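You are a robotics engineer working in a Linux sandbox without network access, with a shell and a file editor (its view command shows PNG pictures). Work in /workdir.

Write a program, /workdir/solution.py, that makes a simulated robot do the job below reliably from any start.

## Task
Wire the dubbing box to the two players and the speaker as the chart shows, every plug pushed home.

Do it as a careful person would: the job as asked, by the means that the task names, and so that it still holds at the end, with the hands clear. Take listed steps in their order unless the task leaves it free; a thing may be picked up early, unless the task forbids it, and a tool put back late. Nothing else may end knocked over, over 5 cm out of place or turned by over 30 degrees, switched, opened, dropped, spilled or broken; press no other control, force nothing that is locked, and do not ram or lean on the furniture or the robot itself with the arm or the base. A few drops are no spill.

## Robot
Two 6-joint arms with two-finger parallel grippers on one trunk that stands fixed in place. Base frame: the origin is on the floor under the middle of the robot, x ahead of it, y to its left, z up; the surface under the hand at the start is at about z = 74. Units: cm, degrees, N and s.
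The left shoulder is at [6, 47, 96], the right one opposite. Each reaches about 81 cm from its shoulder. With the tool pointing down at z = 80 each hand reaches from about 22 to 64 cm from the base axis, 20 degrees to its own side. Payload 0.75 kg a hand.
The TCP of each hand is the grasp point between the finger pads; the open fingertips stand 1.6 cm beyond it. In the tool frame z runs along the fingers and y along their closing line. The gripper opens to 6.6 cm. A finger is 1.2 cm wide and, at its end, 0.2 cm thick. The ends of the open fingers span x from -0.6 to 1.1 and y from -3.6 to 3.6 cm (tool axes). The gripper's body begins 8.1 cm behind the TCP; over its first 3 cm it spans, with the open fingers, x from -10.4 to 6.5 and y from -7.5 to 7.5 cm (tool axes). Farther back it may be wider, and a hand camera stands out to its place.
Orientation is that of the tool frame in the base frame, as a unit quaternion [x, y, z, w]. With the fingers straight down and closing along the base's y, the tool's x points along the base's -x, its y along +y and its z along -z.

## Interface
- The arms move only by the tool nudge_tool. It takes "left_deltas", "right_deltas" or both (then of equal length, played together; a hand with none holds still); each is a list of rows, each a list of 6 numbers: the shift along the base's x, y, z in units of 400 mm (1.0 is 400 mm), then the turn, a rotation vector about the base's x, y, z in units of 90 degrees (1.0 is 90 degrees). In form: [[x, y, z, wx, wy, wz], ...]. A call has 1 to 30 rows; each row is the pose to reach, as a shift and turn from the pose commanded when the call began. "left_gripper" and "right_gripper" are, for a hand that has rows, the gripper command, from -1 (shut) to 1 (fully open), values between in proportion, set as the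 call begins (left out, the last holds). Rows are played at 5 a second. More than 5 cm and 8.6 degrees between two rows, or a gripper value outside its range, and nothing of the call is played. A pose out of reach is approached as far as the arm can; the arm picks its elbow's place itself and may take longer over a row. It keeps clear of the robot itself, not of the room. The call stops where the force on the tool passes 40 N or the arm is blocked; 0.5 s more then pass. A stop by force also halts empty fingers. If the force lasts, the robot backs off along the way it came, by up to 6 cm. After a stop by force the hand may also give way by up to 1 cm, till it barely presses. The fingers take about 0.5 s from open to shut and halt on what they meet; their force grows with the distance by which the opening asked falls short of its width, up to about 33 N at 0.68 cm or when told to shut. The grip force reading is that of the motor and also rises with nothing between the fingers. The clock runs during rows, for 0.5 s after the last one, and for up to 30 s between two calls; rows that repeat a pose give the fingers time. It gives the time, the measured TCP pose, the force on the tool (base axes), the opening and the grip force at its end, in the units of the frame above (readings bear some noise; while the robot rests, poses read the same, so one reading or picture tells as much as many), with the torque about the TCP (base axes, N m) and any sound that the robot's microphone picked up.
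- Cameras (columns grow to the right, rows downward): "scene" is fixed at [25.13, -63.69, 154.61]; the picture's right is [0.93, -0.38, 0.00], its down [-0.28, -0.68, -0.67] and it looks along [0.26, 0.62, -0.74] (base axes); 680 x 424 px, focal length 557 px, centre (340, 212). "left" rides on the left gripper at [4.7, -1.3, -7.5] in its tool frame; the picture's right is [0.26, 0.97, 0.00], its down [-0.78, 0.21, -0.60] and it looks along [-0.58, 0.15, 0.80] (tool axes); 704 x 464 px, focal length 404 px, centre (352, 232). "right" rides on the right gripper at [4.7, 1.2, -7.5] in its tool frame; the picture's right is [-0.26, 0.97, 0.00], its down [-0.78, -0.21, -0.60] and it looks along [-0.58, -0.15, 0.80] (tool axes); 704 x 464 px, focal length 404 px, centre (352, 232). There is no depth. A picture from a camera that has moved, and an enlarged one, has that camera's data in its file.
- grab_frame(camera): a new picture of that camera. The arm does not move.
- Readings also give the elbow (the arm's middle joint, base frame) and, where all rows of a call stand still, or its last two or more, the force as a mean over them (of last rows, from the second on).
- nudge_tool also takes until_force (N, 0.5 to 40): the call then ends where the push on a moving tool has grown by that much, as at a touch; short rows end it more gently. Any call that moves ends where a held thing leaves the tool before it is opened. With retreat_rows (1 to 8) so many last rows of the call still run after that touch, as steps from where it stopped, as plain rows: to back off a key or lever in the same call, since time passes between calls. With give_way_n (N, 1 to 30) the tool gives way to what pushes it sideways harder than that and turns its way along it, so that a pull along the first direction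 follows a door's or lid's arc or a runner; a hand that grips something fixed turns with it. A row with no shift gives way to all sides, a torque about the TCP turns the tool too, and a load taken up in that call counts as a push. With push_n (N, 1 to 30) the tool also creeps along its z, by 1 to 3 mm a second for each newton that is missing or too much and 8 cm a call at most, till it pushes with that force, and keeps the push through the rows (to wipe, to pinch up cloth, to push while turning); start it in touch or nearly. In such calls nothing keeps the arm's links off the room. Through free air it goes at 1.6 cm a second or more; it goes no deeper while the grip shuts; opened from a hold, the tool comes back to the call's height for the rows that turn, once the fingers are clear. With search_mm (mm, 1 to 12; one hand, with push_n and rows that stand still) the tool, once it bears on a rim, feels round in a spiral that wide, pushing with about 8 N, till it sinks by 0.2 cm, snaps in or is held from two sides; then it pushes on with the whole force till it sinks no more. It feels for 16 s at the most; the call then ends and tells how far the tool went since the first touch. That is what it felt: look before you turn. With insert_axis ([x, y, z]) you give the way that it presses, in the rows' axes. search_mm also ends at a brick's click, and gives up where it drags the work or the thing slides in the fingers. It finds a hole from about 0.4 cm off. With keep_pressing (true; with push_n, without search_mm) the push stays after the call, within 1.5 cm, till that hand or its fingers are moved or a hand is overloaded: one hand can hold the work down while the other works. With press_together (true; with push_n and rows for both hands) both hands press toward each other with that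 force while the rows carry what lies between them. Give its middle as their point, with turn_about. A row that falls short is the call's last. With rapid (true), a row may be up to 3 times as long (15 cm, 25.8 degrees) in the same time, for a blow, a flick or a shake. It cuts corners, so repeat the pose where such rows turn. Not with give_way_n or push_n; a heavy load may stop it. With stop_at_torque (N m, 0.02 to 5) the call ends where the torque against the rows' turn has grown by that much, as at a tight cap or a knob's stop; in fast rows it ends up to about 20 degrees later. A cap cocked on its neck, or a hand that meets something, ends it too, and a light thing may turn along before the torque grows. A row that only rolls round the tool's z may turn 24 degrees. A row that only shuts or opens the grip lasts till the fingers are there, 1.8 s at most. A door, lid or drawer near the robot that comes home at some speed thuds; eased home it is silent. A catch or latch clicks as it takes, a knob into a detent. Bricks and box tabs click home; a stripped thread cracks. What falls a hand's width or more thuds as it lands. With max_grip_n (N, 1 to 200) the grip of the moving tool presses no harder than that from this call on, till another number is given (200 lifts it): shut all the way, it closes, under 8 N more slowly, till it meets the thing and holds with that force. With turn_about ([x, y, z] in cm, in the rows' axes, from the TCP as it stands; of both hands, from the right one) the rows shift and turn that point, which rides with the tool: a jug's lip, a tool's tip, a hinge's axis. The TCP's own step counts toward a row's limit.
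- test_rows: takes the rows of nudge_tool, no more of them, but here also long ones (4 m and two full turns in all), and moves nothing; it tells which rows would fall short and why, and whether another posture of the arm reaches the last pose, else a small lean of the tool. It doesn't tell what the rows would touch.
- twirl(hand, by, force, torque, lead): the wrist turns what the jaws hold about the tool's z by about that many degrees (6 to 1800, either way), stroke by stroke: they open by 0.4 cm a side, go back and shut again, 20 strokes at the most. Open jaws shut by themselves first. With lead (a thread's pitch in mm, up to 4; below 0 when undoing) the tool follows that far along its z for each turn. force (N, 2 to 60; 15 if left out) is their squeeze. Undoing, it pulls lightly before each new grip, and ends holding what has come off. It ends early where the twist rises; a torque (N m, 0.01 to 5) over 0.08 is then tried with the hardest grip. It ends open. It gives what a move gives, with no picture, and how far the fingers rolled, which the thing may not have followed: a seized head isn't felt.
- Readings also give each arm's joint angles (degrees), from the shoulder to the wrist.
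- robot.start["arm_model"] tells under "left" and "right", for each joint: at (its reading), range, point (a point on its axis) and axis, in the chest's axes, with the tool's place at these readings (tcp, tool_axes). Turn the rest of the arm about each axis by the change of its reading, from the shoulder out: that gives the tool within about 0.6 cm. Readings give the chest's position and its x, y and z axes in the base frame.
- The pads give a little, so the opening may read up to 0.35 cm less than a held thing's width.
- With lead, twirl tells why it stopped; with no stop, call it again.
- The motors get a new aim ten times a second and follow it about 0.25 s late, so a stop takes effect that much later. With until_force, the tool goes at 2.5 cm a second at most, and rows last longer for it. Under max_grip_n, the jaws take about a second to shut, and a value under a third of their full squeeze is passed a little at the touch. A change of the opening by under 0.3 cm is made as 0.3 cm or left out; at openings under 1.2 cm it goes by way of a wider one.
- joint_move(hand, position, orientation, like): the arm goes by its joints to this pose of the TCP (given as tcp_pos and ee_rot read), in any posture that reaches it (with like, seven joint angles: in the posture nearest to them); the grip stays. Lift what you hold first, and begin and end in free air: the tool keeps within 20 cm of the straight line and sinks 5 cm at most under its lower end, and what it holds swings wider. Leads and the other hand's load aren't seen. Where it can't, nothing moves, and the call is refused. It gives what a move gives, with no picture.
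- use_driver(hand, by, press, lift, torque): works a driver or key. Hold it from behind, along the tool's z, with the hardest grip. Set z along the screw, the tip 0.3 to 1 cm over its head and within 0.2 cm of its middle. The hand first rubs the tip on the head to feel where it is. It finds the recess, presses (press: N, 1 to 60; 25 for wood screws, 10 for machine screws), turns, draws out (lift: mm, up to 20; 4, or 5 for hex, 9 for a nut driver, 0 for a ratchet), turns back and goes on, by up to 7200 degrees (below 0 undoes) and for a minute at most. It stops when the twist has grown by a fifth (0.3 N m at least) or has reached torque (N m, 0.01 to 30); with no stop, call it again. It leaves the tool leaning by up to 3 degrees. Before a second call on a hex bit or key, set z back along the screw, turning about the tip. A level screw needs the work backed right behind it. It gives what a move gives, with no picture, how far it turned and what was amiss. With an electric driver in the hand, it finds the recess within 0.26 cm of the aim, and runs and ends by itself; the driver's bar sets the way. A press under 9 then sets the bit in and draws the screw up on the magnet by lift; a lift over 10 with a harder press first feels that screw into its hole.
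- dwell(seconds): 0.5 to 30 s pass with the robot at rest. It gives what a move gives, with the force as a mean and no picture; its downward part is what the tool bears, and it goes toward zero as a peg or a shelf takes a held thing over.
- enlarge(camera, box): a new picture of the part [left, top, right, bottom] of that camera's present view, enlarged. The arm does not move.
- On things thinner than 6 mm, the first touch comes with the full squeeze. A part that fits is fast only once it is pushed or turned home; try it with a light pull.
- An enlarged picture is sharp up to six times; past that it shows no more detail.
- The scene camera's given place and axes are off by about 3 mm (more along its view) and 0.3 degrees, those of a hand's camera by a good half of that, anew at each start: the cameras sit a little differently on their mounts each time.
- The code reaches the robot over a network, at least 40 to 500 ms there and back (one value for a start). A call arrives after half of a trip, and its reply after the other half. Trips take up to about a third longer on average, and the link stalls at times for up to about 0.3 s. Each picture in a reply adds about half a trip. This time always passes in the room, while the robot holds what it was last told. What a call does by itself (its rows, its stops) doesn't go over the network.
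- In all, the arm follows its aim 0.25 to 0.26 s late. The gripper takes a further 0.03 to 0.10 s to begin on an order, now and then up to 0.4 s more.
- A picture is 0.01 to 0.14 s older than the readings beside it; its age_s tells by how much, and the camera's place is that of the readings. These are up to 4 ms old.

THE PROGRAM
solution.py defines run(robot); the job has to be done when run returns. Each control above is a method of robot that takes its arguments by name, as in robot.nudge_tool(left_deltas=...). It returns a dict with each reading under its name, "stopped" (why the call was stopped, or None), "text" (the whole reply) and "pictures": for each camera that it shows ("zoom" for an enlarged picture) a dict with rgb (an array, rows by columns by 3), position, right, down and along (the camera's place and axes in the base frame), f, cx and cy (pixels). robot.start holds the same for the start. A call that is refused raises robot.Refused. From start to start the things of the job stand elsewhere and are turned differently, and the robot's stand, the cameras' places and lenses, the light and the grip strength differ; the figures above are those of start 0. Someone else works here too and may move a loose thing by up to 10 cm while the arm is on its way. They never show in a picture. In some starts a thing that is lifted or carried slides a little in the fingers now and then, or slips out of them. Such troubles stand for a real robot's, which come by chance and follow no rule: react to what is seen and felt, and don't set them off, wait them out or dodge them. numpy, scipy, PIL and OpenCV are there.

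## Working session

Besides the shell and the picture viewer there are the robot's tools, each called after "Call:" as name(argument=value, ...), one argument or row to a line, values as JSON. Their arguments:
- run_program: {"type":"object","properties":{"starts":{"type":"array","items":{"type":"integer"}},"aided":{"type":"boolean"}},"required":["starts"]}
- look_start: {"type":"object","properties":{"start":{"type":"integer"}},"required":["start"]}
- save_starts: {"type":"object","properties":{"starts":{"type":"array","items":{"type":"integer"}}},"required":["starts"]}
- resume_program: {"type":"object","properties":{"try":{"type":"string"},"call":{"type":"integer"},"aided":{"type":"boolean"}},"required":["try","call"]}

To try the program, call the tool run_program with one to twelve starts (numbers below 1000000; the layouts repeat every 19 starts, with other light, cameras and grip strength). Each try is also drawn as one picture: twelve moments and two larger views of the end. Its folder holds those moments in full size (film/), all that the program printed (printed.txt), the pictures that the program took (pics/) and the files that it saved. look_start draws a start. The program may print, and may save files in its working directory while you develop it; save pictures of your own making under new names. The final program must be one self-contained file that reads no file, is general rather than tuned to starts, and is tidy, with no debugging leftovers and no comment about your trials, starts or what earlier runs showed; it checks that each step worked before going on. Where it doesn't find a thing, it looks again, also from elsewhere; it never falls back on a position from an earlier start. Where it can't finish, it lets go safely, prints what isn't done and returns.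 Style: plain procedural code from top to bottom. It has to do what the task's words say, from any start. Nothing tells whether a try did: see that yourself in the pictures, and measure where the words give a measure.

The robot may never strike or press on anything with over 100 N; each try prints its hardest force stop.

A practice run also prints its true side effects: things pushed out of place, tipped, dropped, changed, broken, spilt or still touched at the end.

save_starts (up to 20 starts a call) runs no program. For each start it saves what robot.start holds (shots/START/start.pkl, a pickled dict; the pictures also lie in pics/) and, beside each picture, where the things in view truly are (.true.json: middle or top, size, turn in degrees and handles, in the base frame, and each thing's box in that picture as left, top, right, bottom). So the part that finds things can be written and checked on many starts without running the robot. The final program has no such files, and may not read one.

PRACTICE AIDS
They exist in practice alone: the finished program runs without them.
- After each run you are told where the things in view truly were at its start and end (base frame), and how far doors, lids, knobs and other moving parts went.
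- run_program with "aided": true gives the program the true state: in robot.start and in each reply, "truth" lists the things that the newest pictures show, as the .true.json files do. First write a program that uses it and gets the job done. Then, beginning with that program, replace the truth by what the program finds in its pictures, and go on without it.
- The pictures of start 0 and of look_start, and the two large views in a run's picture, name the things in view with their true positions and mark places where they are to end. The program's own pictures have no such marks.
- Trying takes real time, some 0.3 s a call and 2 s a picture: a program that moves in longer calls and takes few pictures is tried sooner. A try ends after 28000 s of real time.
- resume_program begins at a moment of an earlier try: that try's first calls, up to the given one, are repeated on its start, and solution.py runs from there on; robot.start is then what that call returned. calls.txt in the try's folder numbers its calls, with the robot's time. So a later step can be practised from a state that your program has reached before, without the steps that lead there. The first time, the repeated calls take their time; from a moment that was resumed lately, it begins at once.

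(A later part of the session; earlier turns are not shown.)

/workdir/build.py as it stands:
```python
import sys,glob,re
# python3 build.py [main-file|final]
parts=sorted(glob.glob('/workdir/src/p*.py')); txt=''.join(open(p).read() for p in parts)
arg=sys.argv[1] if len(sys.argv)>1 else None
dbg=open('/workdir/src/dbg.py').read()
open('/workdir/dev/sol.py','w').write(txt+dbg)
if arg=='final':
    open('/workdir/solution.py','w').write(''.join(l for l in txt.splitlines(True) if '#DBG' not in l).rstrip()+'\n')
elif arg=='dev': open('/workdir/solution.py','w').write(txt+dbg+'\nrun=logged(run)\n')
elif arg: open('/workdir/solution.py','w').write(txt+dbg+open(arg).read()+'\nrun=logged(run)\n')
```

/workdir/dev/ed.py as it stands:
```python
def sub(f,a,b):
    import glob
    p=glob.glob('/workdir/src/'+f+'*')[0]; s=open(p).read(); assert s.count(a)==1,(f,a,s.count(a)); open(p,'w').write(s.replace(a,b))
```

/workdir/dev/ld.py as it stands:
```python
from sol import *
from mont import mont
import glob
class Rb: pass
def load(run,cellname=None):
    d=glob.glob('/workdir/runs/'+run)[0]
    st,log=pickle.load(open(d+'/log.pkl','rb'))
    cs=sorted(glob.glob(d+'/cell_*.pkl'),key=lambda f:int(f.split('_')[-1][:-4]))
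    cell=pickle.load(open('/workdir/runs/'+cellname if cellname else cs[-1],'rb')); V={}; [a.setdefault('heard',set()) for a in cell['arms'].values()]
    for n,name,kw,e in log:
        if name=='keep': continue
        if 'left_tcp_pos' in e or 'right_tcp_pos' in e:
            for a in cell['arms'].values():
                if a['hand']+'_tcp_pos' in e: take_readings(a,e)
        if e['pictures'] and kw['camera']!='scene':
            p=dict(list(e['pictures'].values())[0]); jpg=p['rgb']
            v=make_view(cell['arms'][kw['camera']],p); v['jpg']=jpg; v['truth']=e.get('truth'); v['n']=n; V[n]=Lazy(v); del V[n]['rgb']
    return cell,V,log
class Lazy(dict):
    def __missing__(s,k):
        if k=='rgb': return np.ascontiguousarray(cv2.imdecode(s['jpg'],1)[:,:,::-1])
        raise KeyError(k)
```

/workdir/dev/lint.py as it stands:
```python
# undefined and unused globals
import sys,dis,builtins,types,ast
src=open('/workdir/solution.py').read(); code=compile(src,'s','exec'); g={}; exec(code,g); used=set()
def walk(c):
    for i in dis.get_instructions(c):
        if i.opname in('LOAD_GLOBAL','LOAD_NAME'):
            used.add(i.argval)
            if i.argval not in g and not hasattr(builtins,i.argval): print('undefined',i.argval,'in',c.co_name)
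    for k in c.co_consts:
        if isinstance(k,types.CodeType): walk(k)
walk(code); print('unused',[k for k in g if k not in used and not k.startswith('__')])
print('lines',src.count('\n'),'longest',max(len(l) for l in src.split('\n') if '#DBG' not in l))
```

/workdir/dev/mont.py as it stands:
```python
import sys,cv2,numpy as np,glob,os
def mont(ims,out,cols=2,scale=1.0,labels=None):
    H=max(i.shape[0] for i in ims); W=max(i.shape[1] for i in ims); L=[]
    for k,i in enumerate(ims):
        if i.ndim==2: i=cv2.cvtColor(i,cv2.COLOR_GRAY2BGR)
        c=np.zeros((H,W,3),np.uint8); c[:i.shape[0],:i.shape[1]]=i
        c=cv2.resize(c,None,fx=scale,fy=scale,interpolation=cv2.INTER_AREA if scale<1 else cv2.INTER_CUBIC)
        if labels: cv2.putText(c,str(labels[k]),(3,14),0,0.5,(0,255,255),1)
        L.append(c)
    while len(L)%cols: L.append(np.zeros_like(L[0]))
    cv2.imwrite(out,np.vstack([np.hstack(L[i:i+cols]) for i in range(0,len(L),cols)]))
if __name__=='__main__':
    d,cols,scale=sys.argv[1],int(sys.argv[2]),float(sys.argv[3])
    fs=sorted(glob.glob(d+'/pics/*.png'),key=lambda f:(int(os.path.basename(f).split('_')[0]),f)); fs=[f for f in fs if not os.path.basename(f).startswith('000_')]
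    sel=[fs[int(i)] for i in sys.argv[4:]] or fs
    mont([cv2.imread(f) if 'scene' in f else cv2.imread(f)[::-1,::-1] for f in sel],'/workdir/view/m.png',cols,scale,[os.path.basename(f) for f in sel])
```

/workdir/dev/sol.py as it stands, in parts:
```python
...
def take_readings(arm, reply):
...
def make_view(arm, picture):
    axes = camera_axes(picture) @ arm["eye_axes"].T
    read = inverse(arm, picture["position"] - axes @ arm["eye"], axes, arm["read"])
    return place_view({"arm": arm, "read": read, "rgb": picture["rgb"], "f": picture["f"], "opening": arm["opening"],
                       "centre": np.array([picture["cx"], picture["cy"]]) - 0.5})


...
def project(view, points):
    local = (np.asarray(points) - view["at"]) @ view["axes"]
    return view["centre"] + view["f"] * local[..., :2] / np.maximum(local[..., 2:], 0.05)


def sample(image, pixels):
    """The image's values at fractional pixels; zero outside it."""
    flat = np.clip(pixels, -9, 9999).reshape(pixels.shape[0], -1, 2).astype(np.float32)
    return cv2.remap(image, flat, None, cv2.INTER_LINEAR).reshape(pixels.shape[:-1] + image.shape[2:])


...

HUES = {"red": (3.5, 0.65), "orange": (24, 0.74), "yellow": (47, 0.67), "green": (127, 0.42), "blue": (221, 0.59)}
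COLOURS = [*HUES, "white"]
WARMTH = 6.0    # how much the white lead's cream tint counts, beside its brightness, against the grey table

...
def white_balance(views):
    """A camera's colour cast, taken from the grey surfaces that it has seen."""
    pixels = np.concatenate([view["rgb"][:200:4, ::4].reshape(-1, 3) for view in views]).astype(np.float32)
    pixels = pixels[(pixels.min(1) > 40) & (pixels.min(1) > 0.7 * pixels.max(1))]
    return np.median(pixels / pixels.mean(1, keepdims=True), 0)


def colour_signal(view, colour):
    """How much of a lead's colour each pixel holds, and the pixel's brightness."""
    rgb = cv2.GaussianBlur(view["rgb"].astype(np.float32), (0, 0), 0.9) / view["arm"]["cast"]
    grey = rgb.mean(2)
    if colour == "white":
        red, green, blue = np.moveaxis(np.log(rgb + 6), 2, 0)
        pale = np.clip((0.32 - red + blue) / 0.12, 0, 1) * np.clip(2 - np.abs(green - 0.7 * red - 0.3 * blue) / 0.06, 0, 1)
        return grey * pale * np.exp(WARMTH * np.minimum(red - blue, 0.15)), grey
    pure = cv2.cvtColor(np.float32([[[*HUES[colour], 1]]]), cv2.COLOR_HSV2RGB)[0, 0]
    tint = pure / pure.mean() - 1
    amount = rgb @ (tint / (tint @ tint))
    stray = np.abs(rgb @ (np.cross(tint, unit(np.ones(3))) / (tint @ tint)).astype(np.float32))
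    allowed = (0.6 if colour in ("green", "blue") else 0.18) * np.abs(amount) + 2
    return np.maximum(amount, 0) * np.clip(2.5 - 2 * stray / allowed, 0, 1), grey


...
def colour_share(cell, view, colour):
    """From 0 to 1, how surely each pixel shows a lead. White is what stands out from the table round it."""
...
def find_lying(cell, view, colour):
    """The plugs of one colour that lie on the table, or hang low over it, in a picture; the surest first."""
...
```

View /workdir/view/m.png

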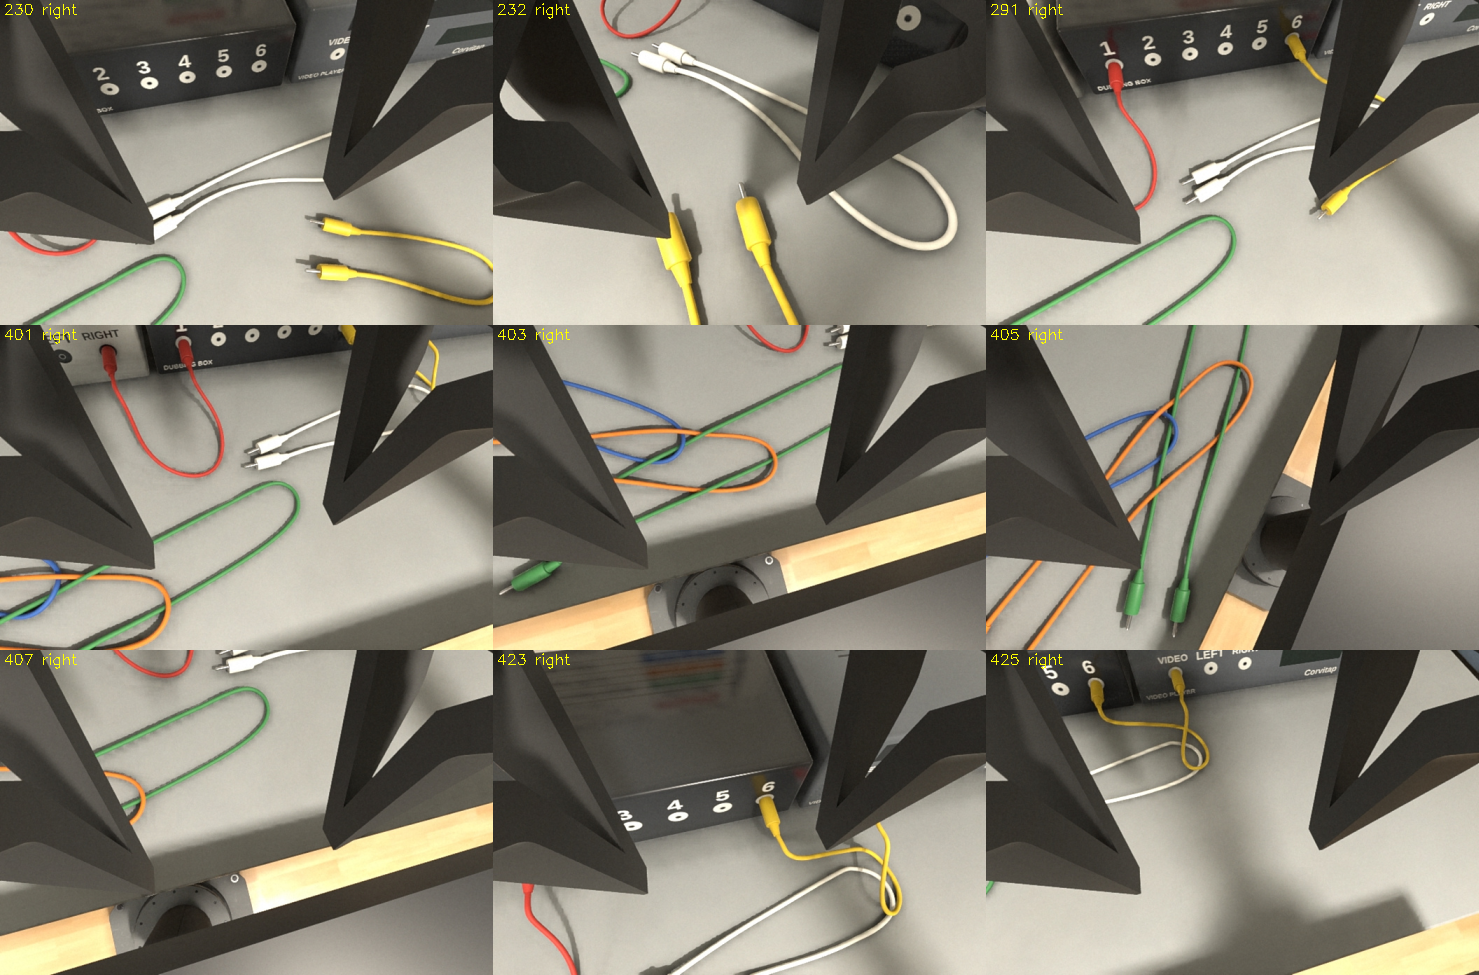

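```bash
cd /workdir && cat dev/show.py | head -30; ls dev; cat > dev/vw.py <<'EOF'
import sys,pickle,glob
sys.path.insert(0,'/workdir/dev')
import sol
from sol import *
sol.D=lambda *a: None
def load(run):
    s,log=pickle.load(open('/workdir/runs/%s/log.pkl'%run,'rb'))
    fs=sorted(glob.glob('/workdir/runs/%s/cell_*.pkl'%run),key=lambda f:int(f.split('_')[-1][:-4]) if f.split('_')[-1][:-4].isdigit() else 9999)
    cells=[(int(f.split('_')[-1][:-4]),f) for f in fs if f.split('_')[-1][:-4].isdigit()]
    return {n:(name,kw,e) for n,name,kw,e in log if name!='keep'},cells
def view_at(L,n):
    log,cells=L
    f=[f for k,f in cells if k<=n] or [cells[0][1]]
    cell=pickle.load(open(f[-1],'rb'))
    name,kw,e=log[n]; hand=kw['camera']; arm=cell['arms'][hand]
    for m in range(n,0,-1):
        if hand+'_tcp_pos' in log[m][2]: take_readings(arm,log[m][2]); break
    p=list(e['pictures'].values())[0]
    return cell,make_view(arm,dict(p,rgb=np.ascontiguousarray(cv2.imdecode(p['rgb'],1)[:,:,::-1])))
EOF
cat > /tmp/t.py <<'EOF'
from vw import *
L=load('037_start2586')
for n,pts in ((291,[(310,245),(312,270),(400,200),(350,330),(300,150),(495,292)]),(230,[(480,322),(475,388),(400,350)]),(232,[(372,320),(230,88),(300,200)]),(401,[(375,172),(380,195),(420,250)])):
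    cell,v=view_at(L,n); print(n,v['arm']['cast'])
    sw=colour_signal(v,'white')[0]; sh=colour_share(cell,v,'white'); sy=colour_share(cell,v,'yellow')
    for x,y in pts: print('  ',v['rgb'][y-1:y+2,x-1:x+2].mean((0,1)).round(),'white',sw[y,x].round(),sh[y,x].round(2),'yellow',sy[y,x].round(2))
EOF
PYTHONPATH=dev python3 /tmp/t.py
```

```text
import sys; sys.path.insert(0,'/workdir/dev')
from ld import *
cell,V,log=load(sys.argv[1]); ns=[max(k for k in V if k<=int(a)) for a in sys.argv[4:]]
mont([np.ascontiguousarray(V[n]['rgb'][::-1,::-1,::-1]) for n in ns],'/workdir/view/m.png',int(sys.argv[2]),float(sys.argv[3]),['%d %s'%(n,V[n]['arm']['hand']) for n in ns])
__pycache__
att.py
br.sh
brief.py
cal0.pkl
cal6.pkl
cal8.pkl
calls.py
cmd.py
crop.py
discs.py
e1.py
e10.py
e11.py
e12.py
e13.py
e14.py
e15.py
e16.py
e2.py
e3.py
e4.py
e5.py
e6.py
e7.py
e8.py
e9.py
ed.py
ent.py
ent2.py
insp.py
lag.py
lagtau.npy
layouts.py
ld.py
lib.py
lint.py
mont.py
mos.py
obs0.pkl
obs6.pkl
obs8.pkl
pat.py
plot.py
push.py
sc.py
seg.sh
show.py
slv.py
snap.py
sol.py
stray.pkl
t1.py
t10.py
t11.py
t12.py
t13.py
t14.py
t15.py
t16.py
t17.py
t18.py
t18b.py
t19.py
t2.py
t20.py
t21.py
t22.py
t23.py
t24.py
t25.py
t26.py
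t27.py
t28.py
t29.py
t3.py
t30.py
t31.py
t32.py
t33.py
t4.py
t5.py
t6.py
t7.py
t8.py
t9.pyTraceback (most recent call last):
  File "/tmp/t.py", line 1, in <module>
    from vw import *
  File "/workdir/dev/vw.py", line 3, in <module>
    import sol
  File "/workdir/dev/sol.py", line 9, in <module>
    import cv2
ModuleNotFoundError: No module named 'cv2'
```

```bash
cd /workdir && cat dev/ld.py; cat > /tmp/t.py <<'EOF'
import sys; sys.path.insert(0,'/workdir/dev')
from vw import *
L=load('037_start2586')
for n,pts in ((291,[(310,245),(312,270),(400,200),(350,330),(300,150),(495,292)]),(230,[(480,322),(475,388),(400,350)]),(232,[(372,320),(230,88),(300,200)]),(401,[(375,172),(380,195),(420,250)])):
    cell,v=view_at(L,n); print(n,v['arm']['cast'])
    sw=colour_signal(v,'white')[0]; sh=colour_share(cell,v,'white'); sy=colour_share(cell,v,'yellow')
    for x,y in pts:
        x,y=703-x,463-y
        print('  ',v['rgb'][y-1:y+2,x-1:x+2].mean((0,1)).round(),'white',sw[y,x].round(),sh[y,x].round(2),'yellow',sy[y,x].round(2))
EOF
python3 /tmp/t.py
```

```text
from sol import *
from mont import mont
import glob
class Rb: pass
def load(run,cellname=None):
    d=glob.glob('/workdir/runs/'+run)[0]
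    st,log=pickle.load(open(d+'/log.pkl','rb'))
    cs=sorted(glob.glob(d+'/cell_*.pkl'),key=lambda f:int(f.split('_')[-1][:-4]))
    cell=pickle.load(open('/workdir/runs/'+cellname if cellname else cs[-1],'rb')); V={}; [a.setdefault('heard',set()) for a in cell['arms'].values()]
    for n,name,kw,e in log:
        if name=='keep': continue
        if 'left_tcp_pos' in e or 'right_tcp_pos' in e:
            for a in cell['arms'].values():
                if a['hand']+'_tcp_pos' in e: take_readings(a,e)
        if e['pictures'] and kw['camera']!='scene':
            p=dict(list(e['pictures'].values())[0]); jpg=p['rgb']
            v=make_view(cell['arms'][kw['camera']],p); v['jpg']=jpg; v['truth']=e.get('truth'); v['n']=n; V[n]=Lazy(v); del V[n]['rgb']
    return cell,V,log
class Lazy(dict):
    def __missing__(s,k):
        if k=='rgb': return np.ascontiguousarray(cv2.imdecode(s['jpg'],1)[:,:,::-1])
        raise KeyError(k)
291 [1.04 1.02 0.94]
   [255. 254. 254.] white 143.0 0.0 yellow 0.0
   [254. 253. 251.] white 148.0 0.0 yellow 0.0
   [218. 216. 205.] white 172.0 0.0 yellow 0.0
   [ 99. 160.  96.] white 0.0 0.0 yellow 0.0
   [174. 170. 157.] white 164.0 0.0 yellow 0.0
   [254. 254.  87.] white 0.0 0.0 yellow 0.0
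230 [1.04 1.02 0.94]
   [254. 249.  97.] white 0.0 0.0 yellow 0.0
   [253. 254. 109.] white 0.0 0.0 yellow 0.0
   [209. 204. 190.] white 191.0 0.0 yellow 0.0
232 [1.04 1.02 0.94]
   [255. 254.  79.] white 0.0 0.0 yellow 0.0
   [255. 255. 254.] white 143.0 0.0 yellow 0.0
   [195. 191. 179.] white 172.0 0.0 yellow 0.0
401 [1.04 1.02 0.94]
   [254. 254. 254.] white 141.0 0.0 yellow 0.0
   [255. 255. 255.] white 141.0 0.0 yellow 0.0
   [109. 110.  98.] white 106.0 0.0 yellow 0.0
```

```bash
cd /workdir && cat > /tmp/t.py <<'EOF'
import sys; sys.path.insert(0,'/workdir/dev')
from ld import *
import sol; sol.D=lambda *a: None
import os
out=[]
runs=[r for r in sorted(glob.glob('/workdir/runs/03[3-7]_start*')+glob.glob('/workdir/runs/02[4789]_start*')) if os.path.exists(r+'/log.pkl')]
for r in runs:
    try:
        st,log=pickle.load(open(r+'/log.pkl','rb'))
    except Exception as e: continue
    res={}
    for n,name,kw,e in log:
        if name=='grab_frame' and kw['camera']!='scene' and 28<n<160:
            im=cv2.imdecode(list(e['pictures'].values())[0]['rgb'],1)[::4,::4].reshape(-1,3).astype(float)
            g=im[(im.min(1)>0.78*im.max(1))&(im.min(1)>90)]
            if len(g)>3000: res.setdefault(kw['camera'],[]).append(np.percentile(g.max(1),90))
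    out.append((max([np.percentile(v,75) for v in res.values()] or [0]),os.path.basename(r)))
    del log
print(len(out)); print([(int(a),b[:3]+b[9:]) for a,b in sorted(out)[::-1][:16]]); print([int(a) for a,b in sorted(out)][:16])
EOF
timeout 550 python3 /tmp/t.py
```

```text
72
[(228, '0372586'), (209, '027227'), (201, '0292263'), (197, '0281997'), (190, '0292244'), (189, '0342396'), (189, '024190'), (188, '0352529'), (187, '0281978'), (187, '027226'), (186, '027221'), (186, '0282016'), (186, '024208'), (185, '0332339'), (183, '0281940'), (181, '0372605')]
[140, 143, 144, 146, 149, 152, 152, 152, 153, 153, 156, 156, 157, 157, 157, 158]
```

```bash
cd /workdir && cat > /tmp/t.py <<'EOF'
import sys; sys.path.insert(0,'/workdir/dev')
from ld import *
import sol; sol.D=lambda *a: None
for r in ('037_start2605','037_start2624','037_start2643','037_start2587','027_start227','029_start2263'):
    cell,V,log=load(r); T=[]
    for n in [n for n in V if 28<n<130][:14]:
        v=V[n]; v=dict(v,rgb=v['rgb'])
        if v['f']>600: continue
        for p in find_lying(cell,v,'white'):
            if p['sureness']>0.85:
                pts=p['middle']+np.outer(np.linspace(-1,0.6,6),p['axis'])
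                rgb=sample(v['rgb'].astype(np.float32),project(v,pts)).mean(0); c=rgb/v['arm']['cast']
                T.append(np.r_[rgb.max(),c/c[0]])
    print(r,len(T),np.array(T).round(2)[:4].tolist())
EOF
timeout 550 python3 /tmp/t.py
```

```text
037_start2605 3 [[254.52999877929688, 1.0, 0.9700000286102295, 0.9300000071525574], [254.91000366210938, 1.0, 0.9700000286102295, 0.9399999976158142], [250.0500030517578, 1.0, 0.9700000286102295, 0.949999988079071]]
037_start2624 2 [[232.66000366210938, 1.0, 1.0, 0.9900000095367432], [229.2899932861328, 1.0, 0.9900000095367432, 0.9900000095367432]]
037_start2643 3 [[241.85000610351562, 1.0, 1.0, 1.0], [240.91000366210938, 1.0, 1.0, 1.0], [210.1199951171875, 1.0, 0.9900000095367432, 0.9700000286102295]]
037_start2587 8 [[199.39999389648438, 1.0, 0.9900000095367432, 0.9700000286102295], [197.35000610351562, 1.0, 0.9800000190734863, 0.9599999785423279], [205.1699981689453, 1.0, 1.0, 0.9900000095367432], [203.92999267578125, 1.0, 0.9900000095367432, 0.9900000095367432]]
027_start227 4 [[254.69000244140625, 1.0, 0.9700000286102295, 0.9800000190734863], [74.12999725341797, 1.0, 0.9800000190734863, 0.949999988079071], [253.32000732421875, 1.0, 1.0, 1.0299999713897705], [249.0, 1.0, 0.9900000095367432, 1.0]]
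029_start2263 5 [[252.6199951171875, 1.0, 1.0099999904632568, 1.0299999713897705], [253.33999633789062, 1.0, 1.0, 1.0099999904632568], [249.57000732421875, 1.0, 1.0, 1.0], [212.67999267578125, 1.0, 1.0, 1.0]]
```

```bash
cd /workdir && cp dev/sol.py dev/sol_old.py && python3 - <<'EOF'
import sys; sys.path.insert(0,'dev')
from ed import *
sub('p4_', '''HUES = {"red": (3.5, 0.65), "orange": (24, 0.74), "yellow": (47, 0.67), "green": (127, 0.42), "blue": (221, 0.59)}
COLOURS = [*HUES, "white"]
''', '''COLOURS = {"red": (3.5, 0.65), "orange": (24, 0.74), "yellow": (47, 0.67), "green": (127, 0.42), "blue": (221, 0.59),
           "white": (40, 0.03)}     # hue and saturation
''')
sub('p4_', '''    rgb = cv2.GaussianBlur(view["rgb"].astype(np.float32), (0, 0), 0.9) / view["arm"]["cast"]
    grey = rgb.mean(2)
''', '''    pure = cv2.cvtColor(np.float32([[[*COLOURS[colour], 1]]]), cv2.COLOR_HSV2RGB)[0, 0]
    rgb, burnt = view["rgb"] / view["arm"]["cast"], (view["rgb"] > 250) & (pure > 0.8)
    if burnt.any():     # overexposed channels are made up as if they showed this colour
        rgb = np.where(burnt, (rgb / pure)[..., pure > 0.8].max(2, keepdims=True) * pure, rgb)
    rgb = cv2.GaussianBlur(rgb, (0, 0), 0.9)
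    grey = rgb.mean(2)
''')
sub('p4_', '''    pure = cv2.cvtColor(np.float32([[[*HUES[colour], 1]]]), cv2.COLOR_HSV2RGB)[0, 0]
''', '')
EOF
python3 build.py dev; cat > /tmp/t.py <<'EOF'
import sys; sys.path.insert(0,'/workdir/dev')
from ld import *
import sol, sol_old; sol.D=sol_old.D=lambda *a: None
r=sys.argv[1]; cell,V,log=load(r); cell['plugged']={}
for n in [n for n in V if int(sys.argv[2])<=n<=int(sys.argv[3])]:
    v=V[n]; v=dict(v,rgb=v['rgb'])
    if v['f']>600 or v['opening']<2.5: continue
    row=[]
    for c in ('white','yellow'):
        for m in (sol_old,sol):
            row.append(' '.join('%d,%d:%d'%(p['middle'][0],p['middle'][1],100*p['sureness']) for p in m.find_lying(cell,v,c)[:3]))
    if any(row): print(n,v['arm']['hand'][0],'W',row[0],'->',row[1],'  Y',row[2],'->',row[3])
EOF
timeout 550 python3 /tmp/t.py 037_start2586 28 440
```

```text
33 r W  -> 41,-19:91 43,-18:87   Y  -> 34,-34:95 33,-35:63
39 r W 21,-53:63 21,-55:61 21,-52:60 -> 21,-56:69 21,-52:66   Y  -> 38,-35:100 34,-34:97
45 r W 21,-25:70 -> 42,-20:85 43,-18:83 21,-25:70   Y  -> 
51 r W 19,-40:71 22,-6:61 -> 42,-19:89 19,-40:71 43,-18:66   Y  -> 
53 r W 19,-57:65 -> 19,-57:65 19,-34:60   Y  -> 38,-35:100 34,-34:99
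63 r W  ->    Y  -> 34,-34:74
71 r W 20,-52:61 -> 20,-53:63   Y  -> 
73 r W  -> 43,-19:77   Y  -> 
89 r W  -> 44,-21:68   Y  -> 38,-35:66
108 r W  -> 41,-19:96 43,-19:95   Y  -> 34,-34:97
110 r W  ->    Y  -> 34,-34:98 38,-35:94 37,-37:69
168 r W  -> 43,-19:91 41,-19:79   Y 38,-35:95 34,-33:63 -> 38,-35:94 34,-34:86
212 r W  -> 41,-19:63   Y  -> 
214 r W  -> 41,-19:93 43,-19:91   Y  -> 34,-34:96
216 r W  -> 43,-19:91 41,-19:90   Y  -> 
226 r W  -> 44,-19:88 42,-19:86   Y  -> 
228 r W  -> 41,-19:99 43,-19:80   Y  -> 38,-36:100 34,-33:82 33,-35:66
230 r W  -> 41,-20:92 43,-19:84   Y  -> 38,-36:100 34,-34:97 37,-37:61
232 r W  ->    Y 38,-36:72 -> 38,-35:100 34,-33:80
234 r W  ->    Y 38,-35:93 -> 38,-35:99 34,-34:86 34,-35:68
270 r W  ->    Y 55,-33:63 -> 55,-33:64
289 r W  ->    Y  -> 37,-31:100
291 r W  -> 41,-19:99 43,-19:98   Y 37,-31:65 -> 37,-31:100
293 r W  ->    Y  -> 37,-31:100
295 r W  ->    Y 56,-33:96 -> 37,-31:98 56,-33:96
297 r W  -> 41,-19:97 43,-19:96   Y  -> 
299 r W  ->    Y  -> 37,-31:97
301 r W  ->    Y 56,-32:99 -> 56,-32:99 37,-31:99
303 r W 21,-44:73 19,-20:71 -> 41,-19:91 43,-19:90 21,-44:75   Y 37,-31:67 -> 37,-31:98
305 r W 20,-33:64 19,-31:63 22,-23:63 -> 19,-31:65 22,-23:63   Y 37,-31:88 -> 37,-31:99
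307 r W  -> 43,-19:81   Y  -> 
309 r W 19,-41:71 ->    Y  -> 
311 r W 20,-23:70 20,-25:66 21,-29:65 -> 43,-19:88 41,-19:88 21,-29:66   Y  -> 
313 r W 19,-31:63 -> 41,-19:93 43,-19:92 19,-31:63   Y  -> 
317 r W 20,-53:62 ->    Y  -> 
320 l W 65,12:84 64,11:73 62,11:65 -> 65,12:84 64,11:73 62,11:65   Y  -> 
322 l W 58,10:64 -> 58,10:64   Y  -> 
330 l W 53,10:62 -> 53,10:62   Y  -> 
337 r W 20,-31:70 20,-34:64 20,-28:60 -> 42,-19:91 44,-19:87 20,-31:64   Y  -> 
339 r W  ->    Y 55,-34:62 -> 37,-31:98 55,-34:62
341 r W 19,-39:62 ->    Y 58,-31:69 45,-43:60 -> 58,-31:69 45,-43:60
343 r W  -> 19,-50:64   Y  -> 
345 r W  ->    Y  -> 37,-31:99 38,-32:62
358 r W  ->    Y 56,-32:99 44,-37:96 -> 56,-32:99 44,-37:99
360 r W  ->    Y 44,-37:88 -> 44,-37:99
362 r W  ->    Y 44,-37:75 -> 44,-37:98
401 r W  -> 43,-19:97 41,-18:91   Y  -> 
407 r W 19,-40:66 19,-37:64 20,-15:62 -> 41,-18:91 19,-37:66 19,-40:66   Y  -> 
415 r W  -> 41,-18:96 43,-19:95   Y  -> 
421 r W  ->    Y 55,-32:100 56,-43:94 56,-32:93 -> 55,-32:100 56,-43:94 56,-32:93
423 r W  ->    Y 56,-33:90 -> 56,-33:90
425 r W 21,-53:65 21,-48:60 -> 21,-52:68 21,-48:60   Y 58,-31:74 46,-43:61 -> 58,-31:74 46,-43:61
431 r W 21,-73:67 -> 21,-74:64   Y  -> 
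433 r W  ->    Y 56,-42:100 -> 56,-42:100
437 r W 20,-67:62 ->    Y  -> 
439 r W 19,-35:65 ->    Y  -> 
```

```bash
cd /workdir; (timeout 280 python3 /tmp/t.py 027_start227 28 330 | head -45) ; echo; (timeout 280 python3 /tmp/t.py 037_start2605 190 400 | head -30)
```

```text
33 r W 29,-31:96 25,-30:81 -> 29,-31:96 25,-30:80   Y 31,-23:100 35,-22:99 -> 35,-22:100 31,-23:100
36 l W 54,20:93 -> 54,20:93   Y  -> 
39 r W  ->    Y 35,-22:99 -> 35,-22:100
45 r W 29,-31:98 25,-30:90 -> 29,-31:97 25,-30:90   Y 31,-23:98 -> 31,-23:98
51 r W  ->    Y 35,-22:96 -> 35,-22:96
53 r W  ->    Y 31,-24:67 -> 
55 r W  ->    Y 35,-22:85 -> 35,-22:84
84 r W  ->    Y 35,-22:100 31,-23:97 -> 35,-22:98 31,-23:97
86 r W  ->    Y 35,-22:98 -> 35,-22:98
139 r W 29,-31:96 25,-30:95 -> 29,-31:96 25,-30:95   Y 35,-22:99 31,-23:98 -> 35,-22:100 31,-23:98
141 r W  ->    Y 35,-22:100 31,-23:78 -> 35,-22:100 31,-23:78
143 r W  ->    Y 35,-22:99 31,-23:90 -> 35,-22:100 31,-23:90
175 r W  ->    Y 37,-28:98 -> 37,-28:98
177 r W  ->    Y 37,-28:100 -> 37,-28:100
179 r W  ->    Y 38,-28:100 -> 38,-28:100
222 r W 29,-31:99 25,-30:98 -> 29,-31:99 25,-30:98   Y  -> 
224 r W 29,-31:97 25,-30:91 -> 29,-31:97 25,-30:91   Y  -> 
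226 r W 29,-31:96 25,-30:86 -> 29,-31:96 25,-30:82   Y  -> 
261 r W 34,-2:85 -> 34,-2:85   Y  -> 
263 r W 34,-2:98 -> 34,-2:98   Y  -> 
265 r W 34,-2:75 -> 34,-2:76   Y  -> 
278 r W 36,5:98 58,15:60 36,4:60 -> 36,5:99 58,15:60 36,4:60   Y  -> 
281 l W 36,5:97 -> 36,5:97   Y  -> 
283 l W 36,5:95 -> 36,5:98   Y  -> 

196 r W 44,-25:62 -> 44,-25:62   Y 36,-34:100 34,-34:99 -> 36,-34:100 34,-34:99
198 r W 45,-26:61 ->    Y 36,-34:100 34,-34:99 -> 36,-34:100 34,-34:99
200 r W  ->    Y 36,-34:100 34,-34:82 -> 36,-34:100 34,-34:82
239 r W 44,-24:65 -> 44,-24:60   Y 39,-35:97 -> 39,-35:97
241 r W  ->    Y 39,-35:100 -> 39,-35:100
243 r W  ->    Y 39,-35:100 -> 39,-35:100
272 r W 41,-19:87 43,-19:86 -> 41,-19:88 43,-19:86   Y  -> 
274 r W 42,-19:90 43,-19:88 -> 42,-19:91 43,-19:88   Y  -> 
276 r W 43,-19:84 42,-19:81 -> 43,-19:85 42,-19:81   Y  -> 
282 r W 42,-18:92 44,-19:91 -> 42,-18:92 44,-19:91   Y  -> 
284 r W 44,-19:93 42,-18:93 -> 44,-19:93 42,-18:93   Y  -> 
286 r W 42,-18:93 44,-19:89 -> 42,-18:93 44,-19:89   Y  -> 
323 r W 55,-16:99 32,-12:98 -> 55,-16:99 32,-12:98   Y  -> 
325 r W 32,-12:97 -> 32,-12:97   Y  -> 
327 r W 32,-12:97 -> 32,-12:97   Y  -> 
339 r W 32,-12:97 -> 32,-12:97   Y  -> 
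341 r W 33,-12:97 -> 33,-12:97   Y  -> 
343 r W 56,-16:96 32,-12:90 -> 56,-16:96 32,-12:90   Y  -> 
355 r W 41,-16:97 -> 41,-16:97   Y  -> 
357 r W 41,-16:97 -> 41,-16:97   Y  -> 
359 r W 41,-16:97 -> 41,-16:97   Y  -> 
396 r W 57,-16:90 -> 57,-16:90   Y  -> 
398 r W 57,-17:74 -> 57,-17:74   Y  -> 
```

Call:
save_starts(
  starts=[2586,227,3000,3001,3002,3003,3004,3005,3006,3007,3008,3009,3010,3011,3012,3013,3014,3015,3016,3017],
)

```text
shots/2586: start.pkl, pics/000_scene.true.json, pics/000_right.true.json, pics/000_left.true.json
shots/227: start.pkl, pics/000_scene.true.json, pics/000_right.true.json, pics/000_left.true.json
shots/3000: start.pkl, pics/000_scene.true.json, pics/000_right.true.json, pics/000_left.true.json
shots/3001: start.pkl, pics/000_scene.true.json, pics/000_right.true.json, pics/000_left.true.json
shots/3002: start.pkl, pics/000_scene.true.json, pics/000_right.true.json, pics/000_left.true.json
shots/3003: start.pkl, pics/000_scene.true.json, pics/000_right.true.json, pics/000_left.true.json
shots/3004: start.pkl, pics/000_scene.true.json, pics/000_right.true.json, pics/000_left.true.json
shots/3005: start.pkl, pics/000_scene.true.json, pics/000_right.true.json, pics/000_left.true.json
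shots/3006: start.pkl, pics/000_scene.true.json, pics/000_right.true.json, pics/000_left.true.json
shots/3007: start.pkl, pics/000_scene.true.json, pics/000_right.true.json, pics/000_left.true.json
shots/3008: start.pkl, pics/000_scene.true.json, pics/000_right.true.json, pics/000_left.true.json
shots/3009: start.pkl, pics/000_scene.true.json, pics/000_right.true.json, pics/000_left.true.json
shots/3010: start.pkl, pics/000_scene.true.json, pics/000_right.true.json, pics/000_left.true.json
shots/3011: start.pkl, pics/000_scene.true.json, pics/000_right.true.json, pics/000_left.true.json
shots/3012: start.pkl, pics/000_scene.true.json, pics/000_right.true.json, pics/000_left.true.json
shots/3013: start.pkl, pics/000_scene.true.json, pics/000_right.true.json, pics/000_left.true.json
shots/3014: start.pkl, pics/000_scene.true.json, pics/000_right.true.json, pics/000_left.true.json
shots/3015: start.pkl, pics/000_scene.true.json, pics/000_right.true.json, pics/000_left.true.json
shots/3016: start.pkl, pics/000_scene.true.json, pics/000_right.true.json, pics/000_left.true.json
shots/3017: start.pkl, pics/000_scene.true.json, pics/000_right.true.json, pics/000_left.true.json
```

```bash
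cd /workdir && cat > dev/light.py <<'EOF'
import pickle,glob,numpy as np,cv2,sys
rows=[]
for f in glob.glob('/workdir/shots/*/start.pkl'):
    s=pickle.load(open(f,'rb')); n=int(f.split('/')[-2])
    for h in ('left','right'):
        im=s['pictures'][h]['rgb']; px=im[::3,::3].reshape(-1,3).astype(float)
        g=px[(px.min(1)>0.72*px.max(1))&(px.min(1)>70)]
        top=g[g.mean(1)>np.percentile(g.mean(1),50)]; m=np.median(top,0)
        grey=im.mean(2).astype(np.float32); hp=grey-cv2.GaussianBlur(grey,(0,0),1.5)
        rows.append((n,h[0],int(m.max()),round(float(np.log(m[0]/m[2])),2),round(float(np.log(m[1]**2/m[0]/m[2])),2),round(float(np.median(np.abs(hp))),2),round(float(np.percentile(np.abs(hp),99.5)/m.mean()*100),1)))
print(len(rows))
for k,name in ((2,'bright'),(3,'warm'),(4,'green'),(5,'grain'),(6,'sharp')):
    r=sorted(rows,key=lambda x:x[k]); print(name,[(a[0],a[1],a[k]) for a in r[:4]],'..',r[len(r)//2][k],'..',[(a[0],a[1],a[k]) for a in r[-6:]])
EOF
python3 dev/light.py
```

```text
80
bright [(3010, 'l', 124), (5, 'l', 125), (17, 'r', 130), (13, 'l', 130)] .. 152 .. [(18, 'r', 182), (2586, 'r', 186), (15, 'l', 190), (12, 'r', 190), (11, 'r', 192), (227, 'r', 194)]
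warm [(3012, 'r', -0.09), (3010, 'l', -0.05), (3, 'r', -0.04), (16, 'r', -0.04)] .. 0.04 .. [(3002, 'l', 0.14), (4, 'r', 0.14), (8, 'l', 0.15), (3013, 'l', 0.15), (3008, 'l', 0.17), (3002, 'r', 0.18)]
green [(3, 'l', -0.03), (3006, 'r', -0.03), (3012, 'l', -0.01), (3, 'r', 0.0)] .. 0.05 .. [(3009, 'l', 0.08), (6, 'l', 0.08), (19, 'l', 0.08), (3004, 'r', 0.08), (13, 'l', 0.09), (3010, 'r', 0.09)]
grain [(3001, 'r', 0.47), (0, 'r', 0.48), (1, 'r', 0.5), (13, 'r', 0.51)] .. 0.94 .. [(8, 'l', 1.51), (15, 'r', 1.51), (3007, 'r', 1.52), (3013, 'r', 1.59), (16, 'r', 1.72), (3006, 'r', 1.78)]
sharp [(3006, 'l', 13.9), (9, 'l', 14.0), (3016, 'l', 14.6), (3004, 'l', 14.7)] .. 29.2 .. [(18, 'l', 46.0), (3013, 'l', 46.9), (14, 'l', 48.1), (5, 'l', 50.4), (3017, 'r', 51.2), (3000, 'r', 55.8)]
```

```bash
cd /workdir && python3 - <<'EOF'
import sys; sys.path.insert(0,'dev')
from ed import *
sub('p4_', '''    pixels = pixels[(pixels.min(1) > 40) & (pixels.min(1) > 0.7 * pixels.max(1))]''', '''    pixels = pixels[(pixels.min(1) > np.maximum(40, 0.7 * pixels.max(1))) & (pixels.max(1) < 250)]''')
EOF
python3 build.py dev; cat > dev/gain.py <<'EOF'
import sys; sys.path.insert(0,'/workdir/dev')
from ld import *
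import sol; sol.D=lambda *a: None
r=sys.argv[1]; cell,V,log=load(r); cell['plugged']={}
ns=[n for n in V if 28<n<int(sys.argv[2]) and V[n]['f']<600 and V[n]['opening']>2.5][:int(sys.argv[3])]
base={}
for g in [1]+[float(a) for a in sys.argv[4:]]:
    res={c:[0,0] for c in COLOURS}
    for n in ns:
        v=dict(V[n]); v['rgb']=np.clip(V[n]['rgb']*g,0,255).astype(np.uint8)
        for c in COLOURS:
            f=[p for p in find_lying(cell,v,c) if p['sureness']>0.8]
            if g==1: base[n,c]=f
            for p in f: res[c][not any(np.linalg.norm(p['middle']-b['middle'])<0.8 for b in base[n,c])]+=1
    print(g,res,flush=True)
EOF
timeout 560 python3 dev/gain.py 037_start2605 300 16 0.6 1.2 1.35 1.5
```

```text
1 {'red': [20, 0], 'orange': [2, 0], 'yellow': [10, 0], 'green': [2, 0], 'blue': [4, 0], 'white': [6, 0]}
0.6 {'red': [20, 0], 'orange': [2, 0], 'yellow': [10, 0], 'green': [2, 0], 'blue': [4, 0], 'white': [5, 2]}
1.2 {'red': [20, 0], 'orange': [2, 0], 'yellow': [10, 0], 'green': [2, 0], 'blue': [4, 0], 'white': [5, 1]}
1.35 {'red': [20, 0], 'orange': [0, 0], 'yellow': [10, 0], 'green': [2, 0], 'blue': [4, 0], 'white': [4, 1]}
1.5 {'red': [20, 0], 'orange': [0, 0], 'yellow': [10, 0], 'green': [2, 0], 'blue': [4, 0], 'white': [3, 1]}
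```

```bash
cd /workdir && cat > /tmp/t.py <<'EOF'
import sys; sys.path.insert(0,'/workdir/dev')
from ld import *
import sol; sol.D=lambda *a: None
for r,lo,hi in (('037_start2587',28,560),('037_start2643',380,600),('037_start2586',1460,1560)):
    cell,V,log=load(r); T={'orange':[],'yellow':[]}
    for n in [n for n in V if lo<n<hi and V[n]['f']<600 and V[n]['opening']>2.5][::2][:16]:
        v=V[n]; v=dict(v,rgb=v['rgb']); tb=np.percentile((v['rgb']/v['arm']['cast'])[::8,::8].min(2),85)
        for c in T:
          for p in find_lying(cell,v,c)[:1]:
            if p['sureness']>0.75 and p['middle'][0]<52:
                pts=p['middle']+np.outer(np.linspace(-1,0.6,6),p['axis'])
                rgb=sample(v['rgb'].astype(np.float32),project(v,pts)).mean(0)/v['arm']['cast']
                T[c].append([int(tb)]+[round(float(x),2) for x in rgb/tb])
    print(r); [print('  ',c,T[c][:5]) for c in T]
EOF
timeout 550 python3 /tmp/t.py
```

```text
037_start2587
   orange [[127, 1.55, 0.87, 0.37], [121, 1.74, 1.0, 0.48], [139, 1.38, 0.77, 0.32], [115, 1.63, 0.92, 0.39], [137, 1.07, 0.58, 0.24]]
   yellow [[126, 1.68, 1.46, 0.64], [107, 1.6, 1.37, 0.54], [124, 1.17, 0.98, 0.33], [118, 1.44, 1.2, 0.36]]
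037_start2643
   orange [[131, 1.54, 0.87, 0.39], [126, 1.47, 0.8, 0.3], [142, 1.59, 0.95, 0.49], [141, 1.37, 0.76, 0.33], [123, 1.49, 0.82, 0.33]]
   yellow []
037_start2586
   orange [[136, 1.57, 1.0, 0.61], [157, 0.82, 0.48, 0.29], [209, 1.15, 0.73, 0.33]]
   yellow []
```

```bash
cd /workdir && python3 - <<'EOF'
import sys; sys.path.insert(0,'dev')
from ed import *
sub('p4_', '''    if burnt.any():     # overexposed channels are made up as if they showed this colour
        rgb = np.where(burnt, (rgb / pure)[..., pure > 0.8].max(2, keepdims=True) * pure, rgb)
''', '''    if burnt.any():     # overexposed channels are made up from the others, as if the pixel showed this lead
        brightest = LEAD_SHINE * np.percentile(rgb[::8, ::8].min(2), 85)
        value = np.minimum(rgb / pure, np.where(pure > 0.8, np.inf, brightest).astype(np.float32)).max(2, keepdims=True)
        rgb = np.where(burnt, value * pure, rgb)
''')
sub('p4_', '''WARMTH = 6.0    # how much''', '''LEAD_SHINE = 1.4    # how much brighter than the table a lead's strongest channel is
WARMTH = 6.0        # how much''')
EOF
python3 build.py dev; (timeout 560 python3 dev/gain.py 037_start2605 300 16 1.2 1.35 1.5 &  timeout 560 python3 dev/gain.py 037_start2586 1560 24 1.1 0.8 > /tmp/o2; wait); cat /tmp/o2
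```

```text
1 {'red': [20, 0], 'orange': [2, 0], 'yellow': [10, 0], 'green': [2, 0], 'blue': [4, 0], 'white': [6, 0]}
1.2 {'red': [20, 0], 'orange': [2, 0], 'yellow': [10, 0], 'green': [2, 0], 'blue': [4, 0], 'white': [5, 1]}
1.35 {'red': [20, 0], 'orange': [2, 0], 'yellow': [10, 0], 'green': [2, 0], 'blue': [4, 0], 'white': [4, 1]}
1.5 {'red': [20, 0], 'orange': [2, 0], 'yellow': [10, 0], 'green': [2, 0], 'blue': [4, 0], 'white': [3, 1]}
1 {'red': [17, 0], 'orange': [8, 0], 'yellow': [8, 0], 'green': [5, 0], 'blue': [7, 0], 'white': [7, 0]}
1.1 {'red': [17, 0], 'orange': [8, 0], 'yellow': [8, 0], 'green': [5, 0], 'blue': [7, 0], 'white': [7, 0]}
0.8 {'red': [17, 0], 'orange': [8, 0], 'yellow': [1, 0], 'green': [5, 0], 'blue': [7, 0], 'white': [0, 0]}
```

```bash
cd /workdir && grep -l Traceback runs/0[23]*/dbg.txt; cat > /tmp/t.py <<'EOF'
import sys; sys.path.insert(0,'/workdir/dev')
from ld import *
import sol; sol.D=lambda *a: None
cell,V,log=load('037_start2586'); cell['plugged']={}
for n in [n for n in V if 28<n<400 and V[n]['f']<600 and V[n]['opening']>2.5][::2]:
    v=dict(V[n],rgb=V[n]['rgb'])
    f=find_lying(cell,v,'orange')
    if f: print(n,[(p['middle'][:2].round().tolist(),round(float(p['sureness']),2)) for p in f])
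EOF
timeout 500 python3 /tmp/t.py; python3 dev/lint.py
```

```text
runs/022_start105/dbg.txt
runs/022_start106/dbg.txt
runs/023_start4/dbg.txt
30 [([38.0, 27.0], 1.0), ([34.0, 27.0], 1.0)]
42 [([38.0, 27.0], 0.95), ([34.0, 27.0], 0.88)]
48 [([34.0, 28.0], 1.0), ([38.0, 27.0], 1.0)]
221 [([38.0, 27.0], 1.0), ([34.0, 27.0], 1.0)]
320 [([34.0, 28.0], 1.0)]
328 [([34.0, 27.0], 1.0), ([38.0, 27.0], 1.0)]
unused ['KEEP', 'LOAD', 'START']
lines 1993 longest 228
```

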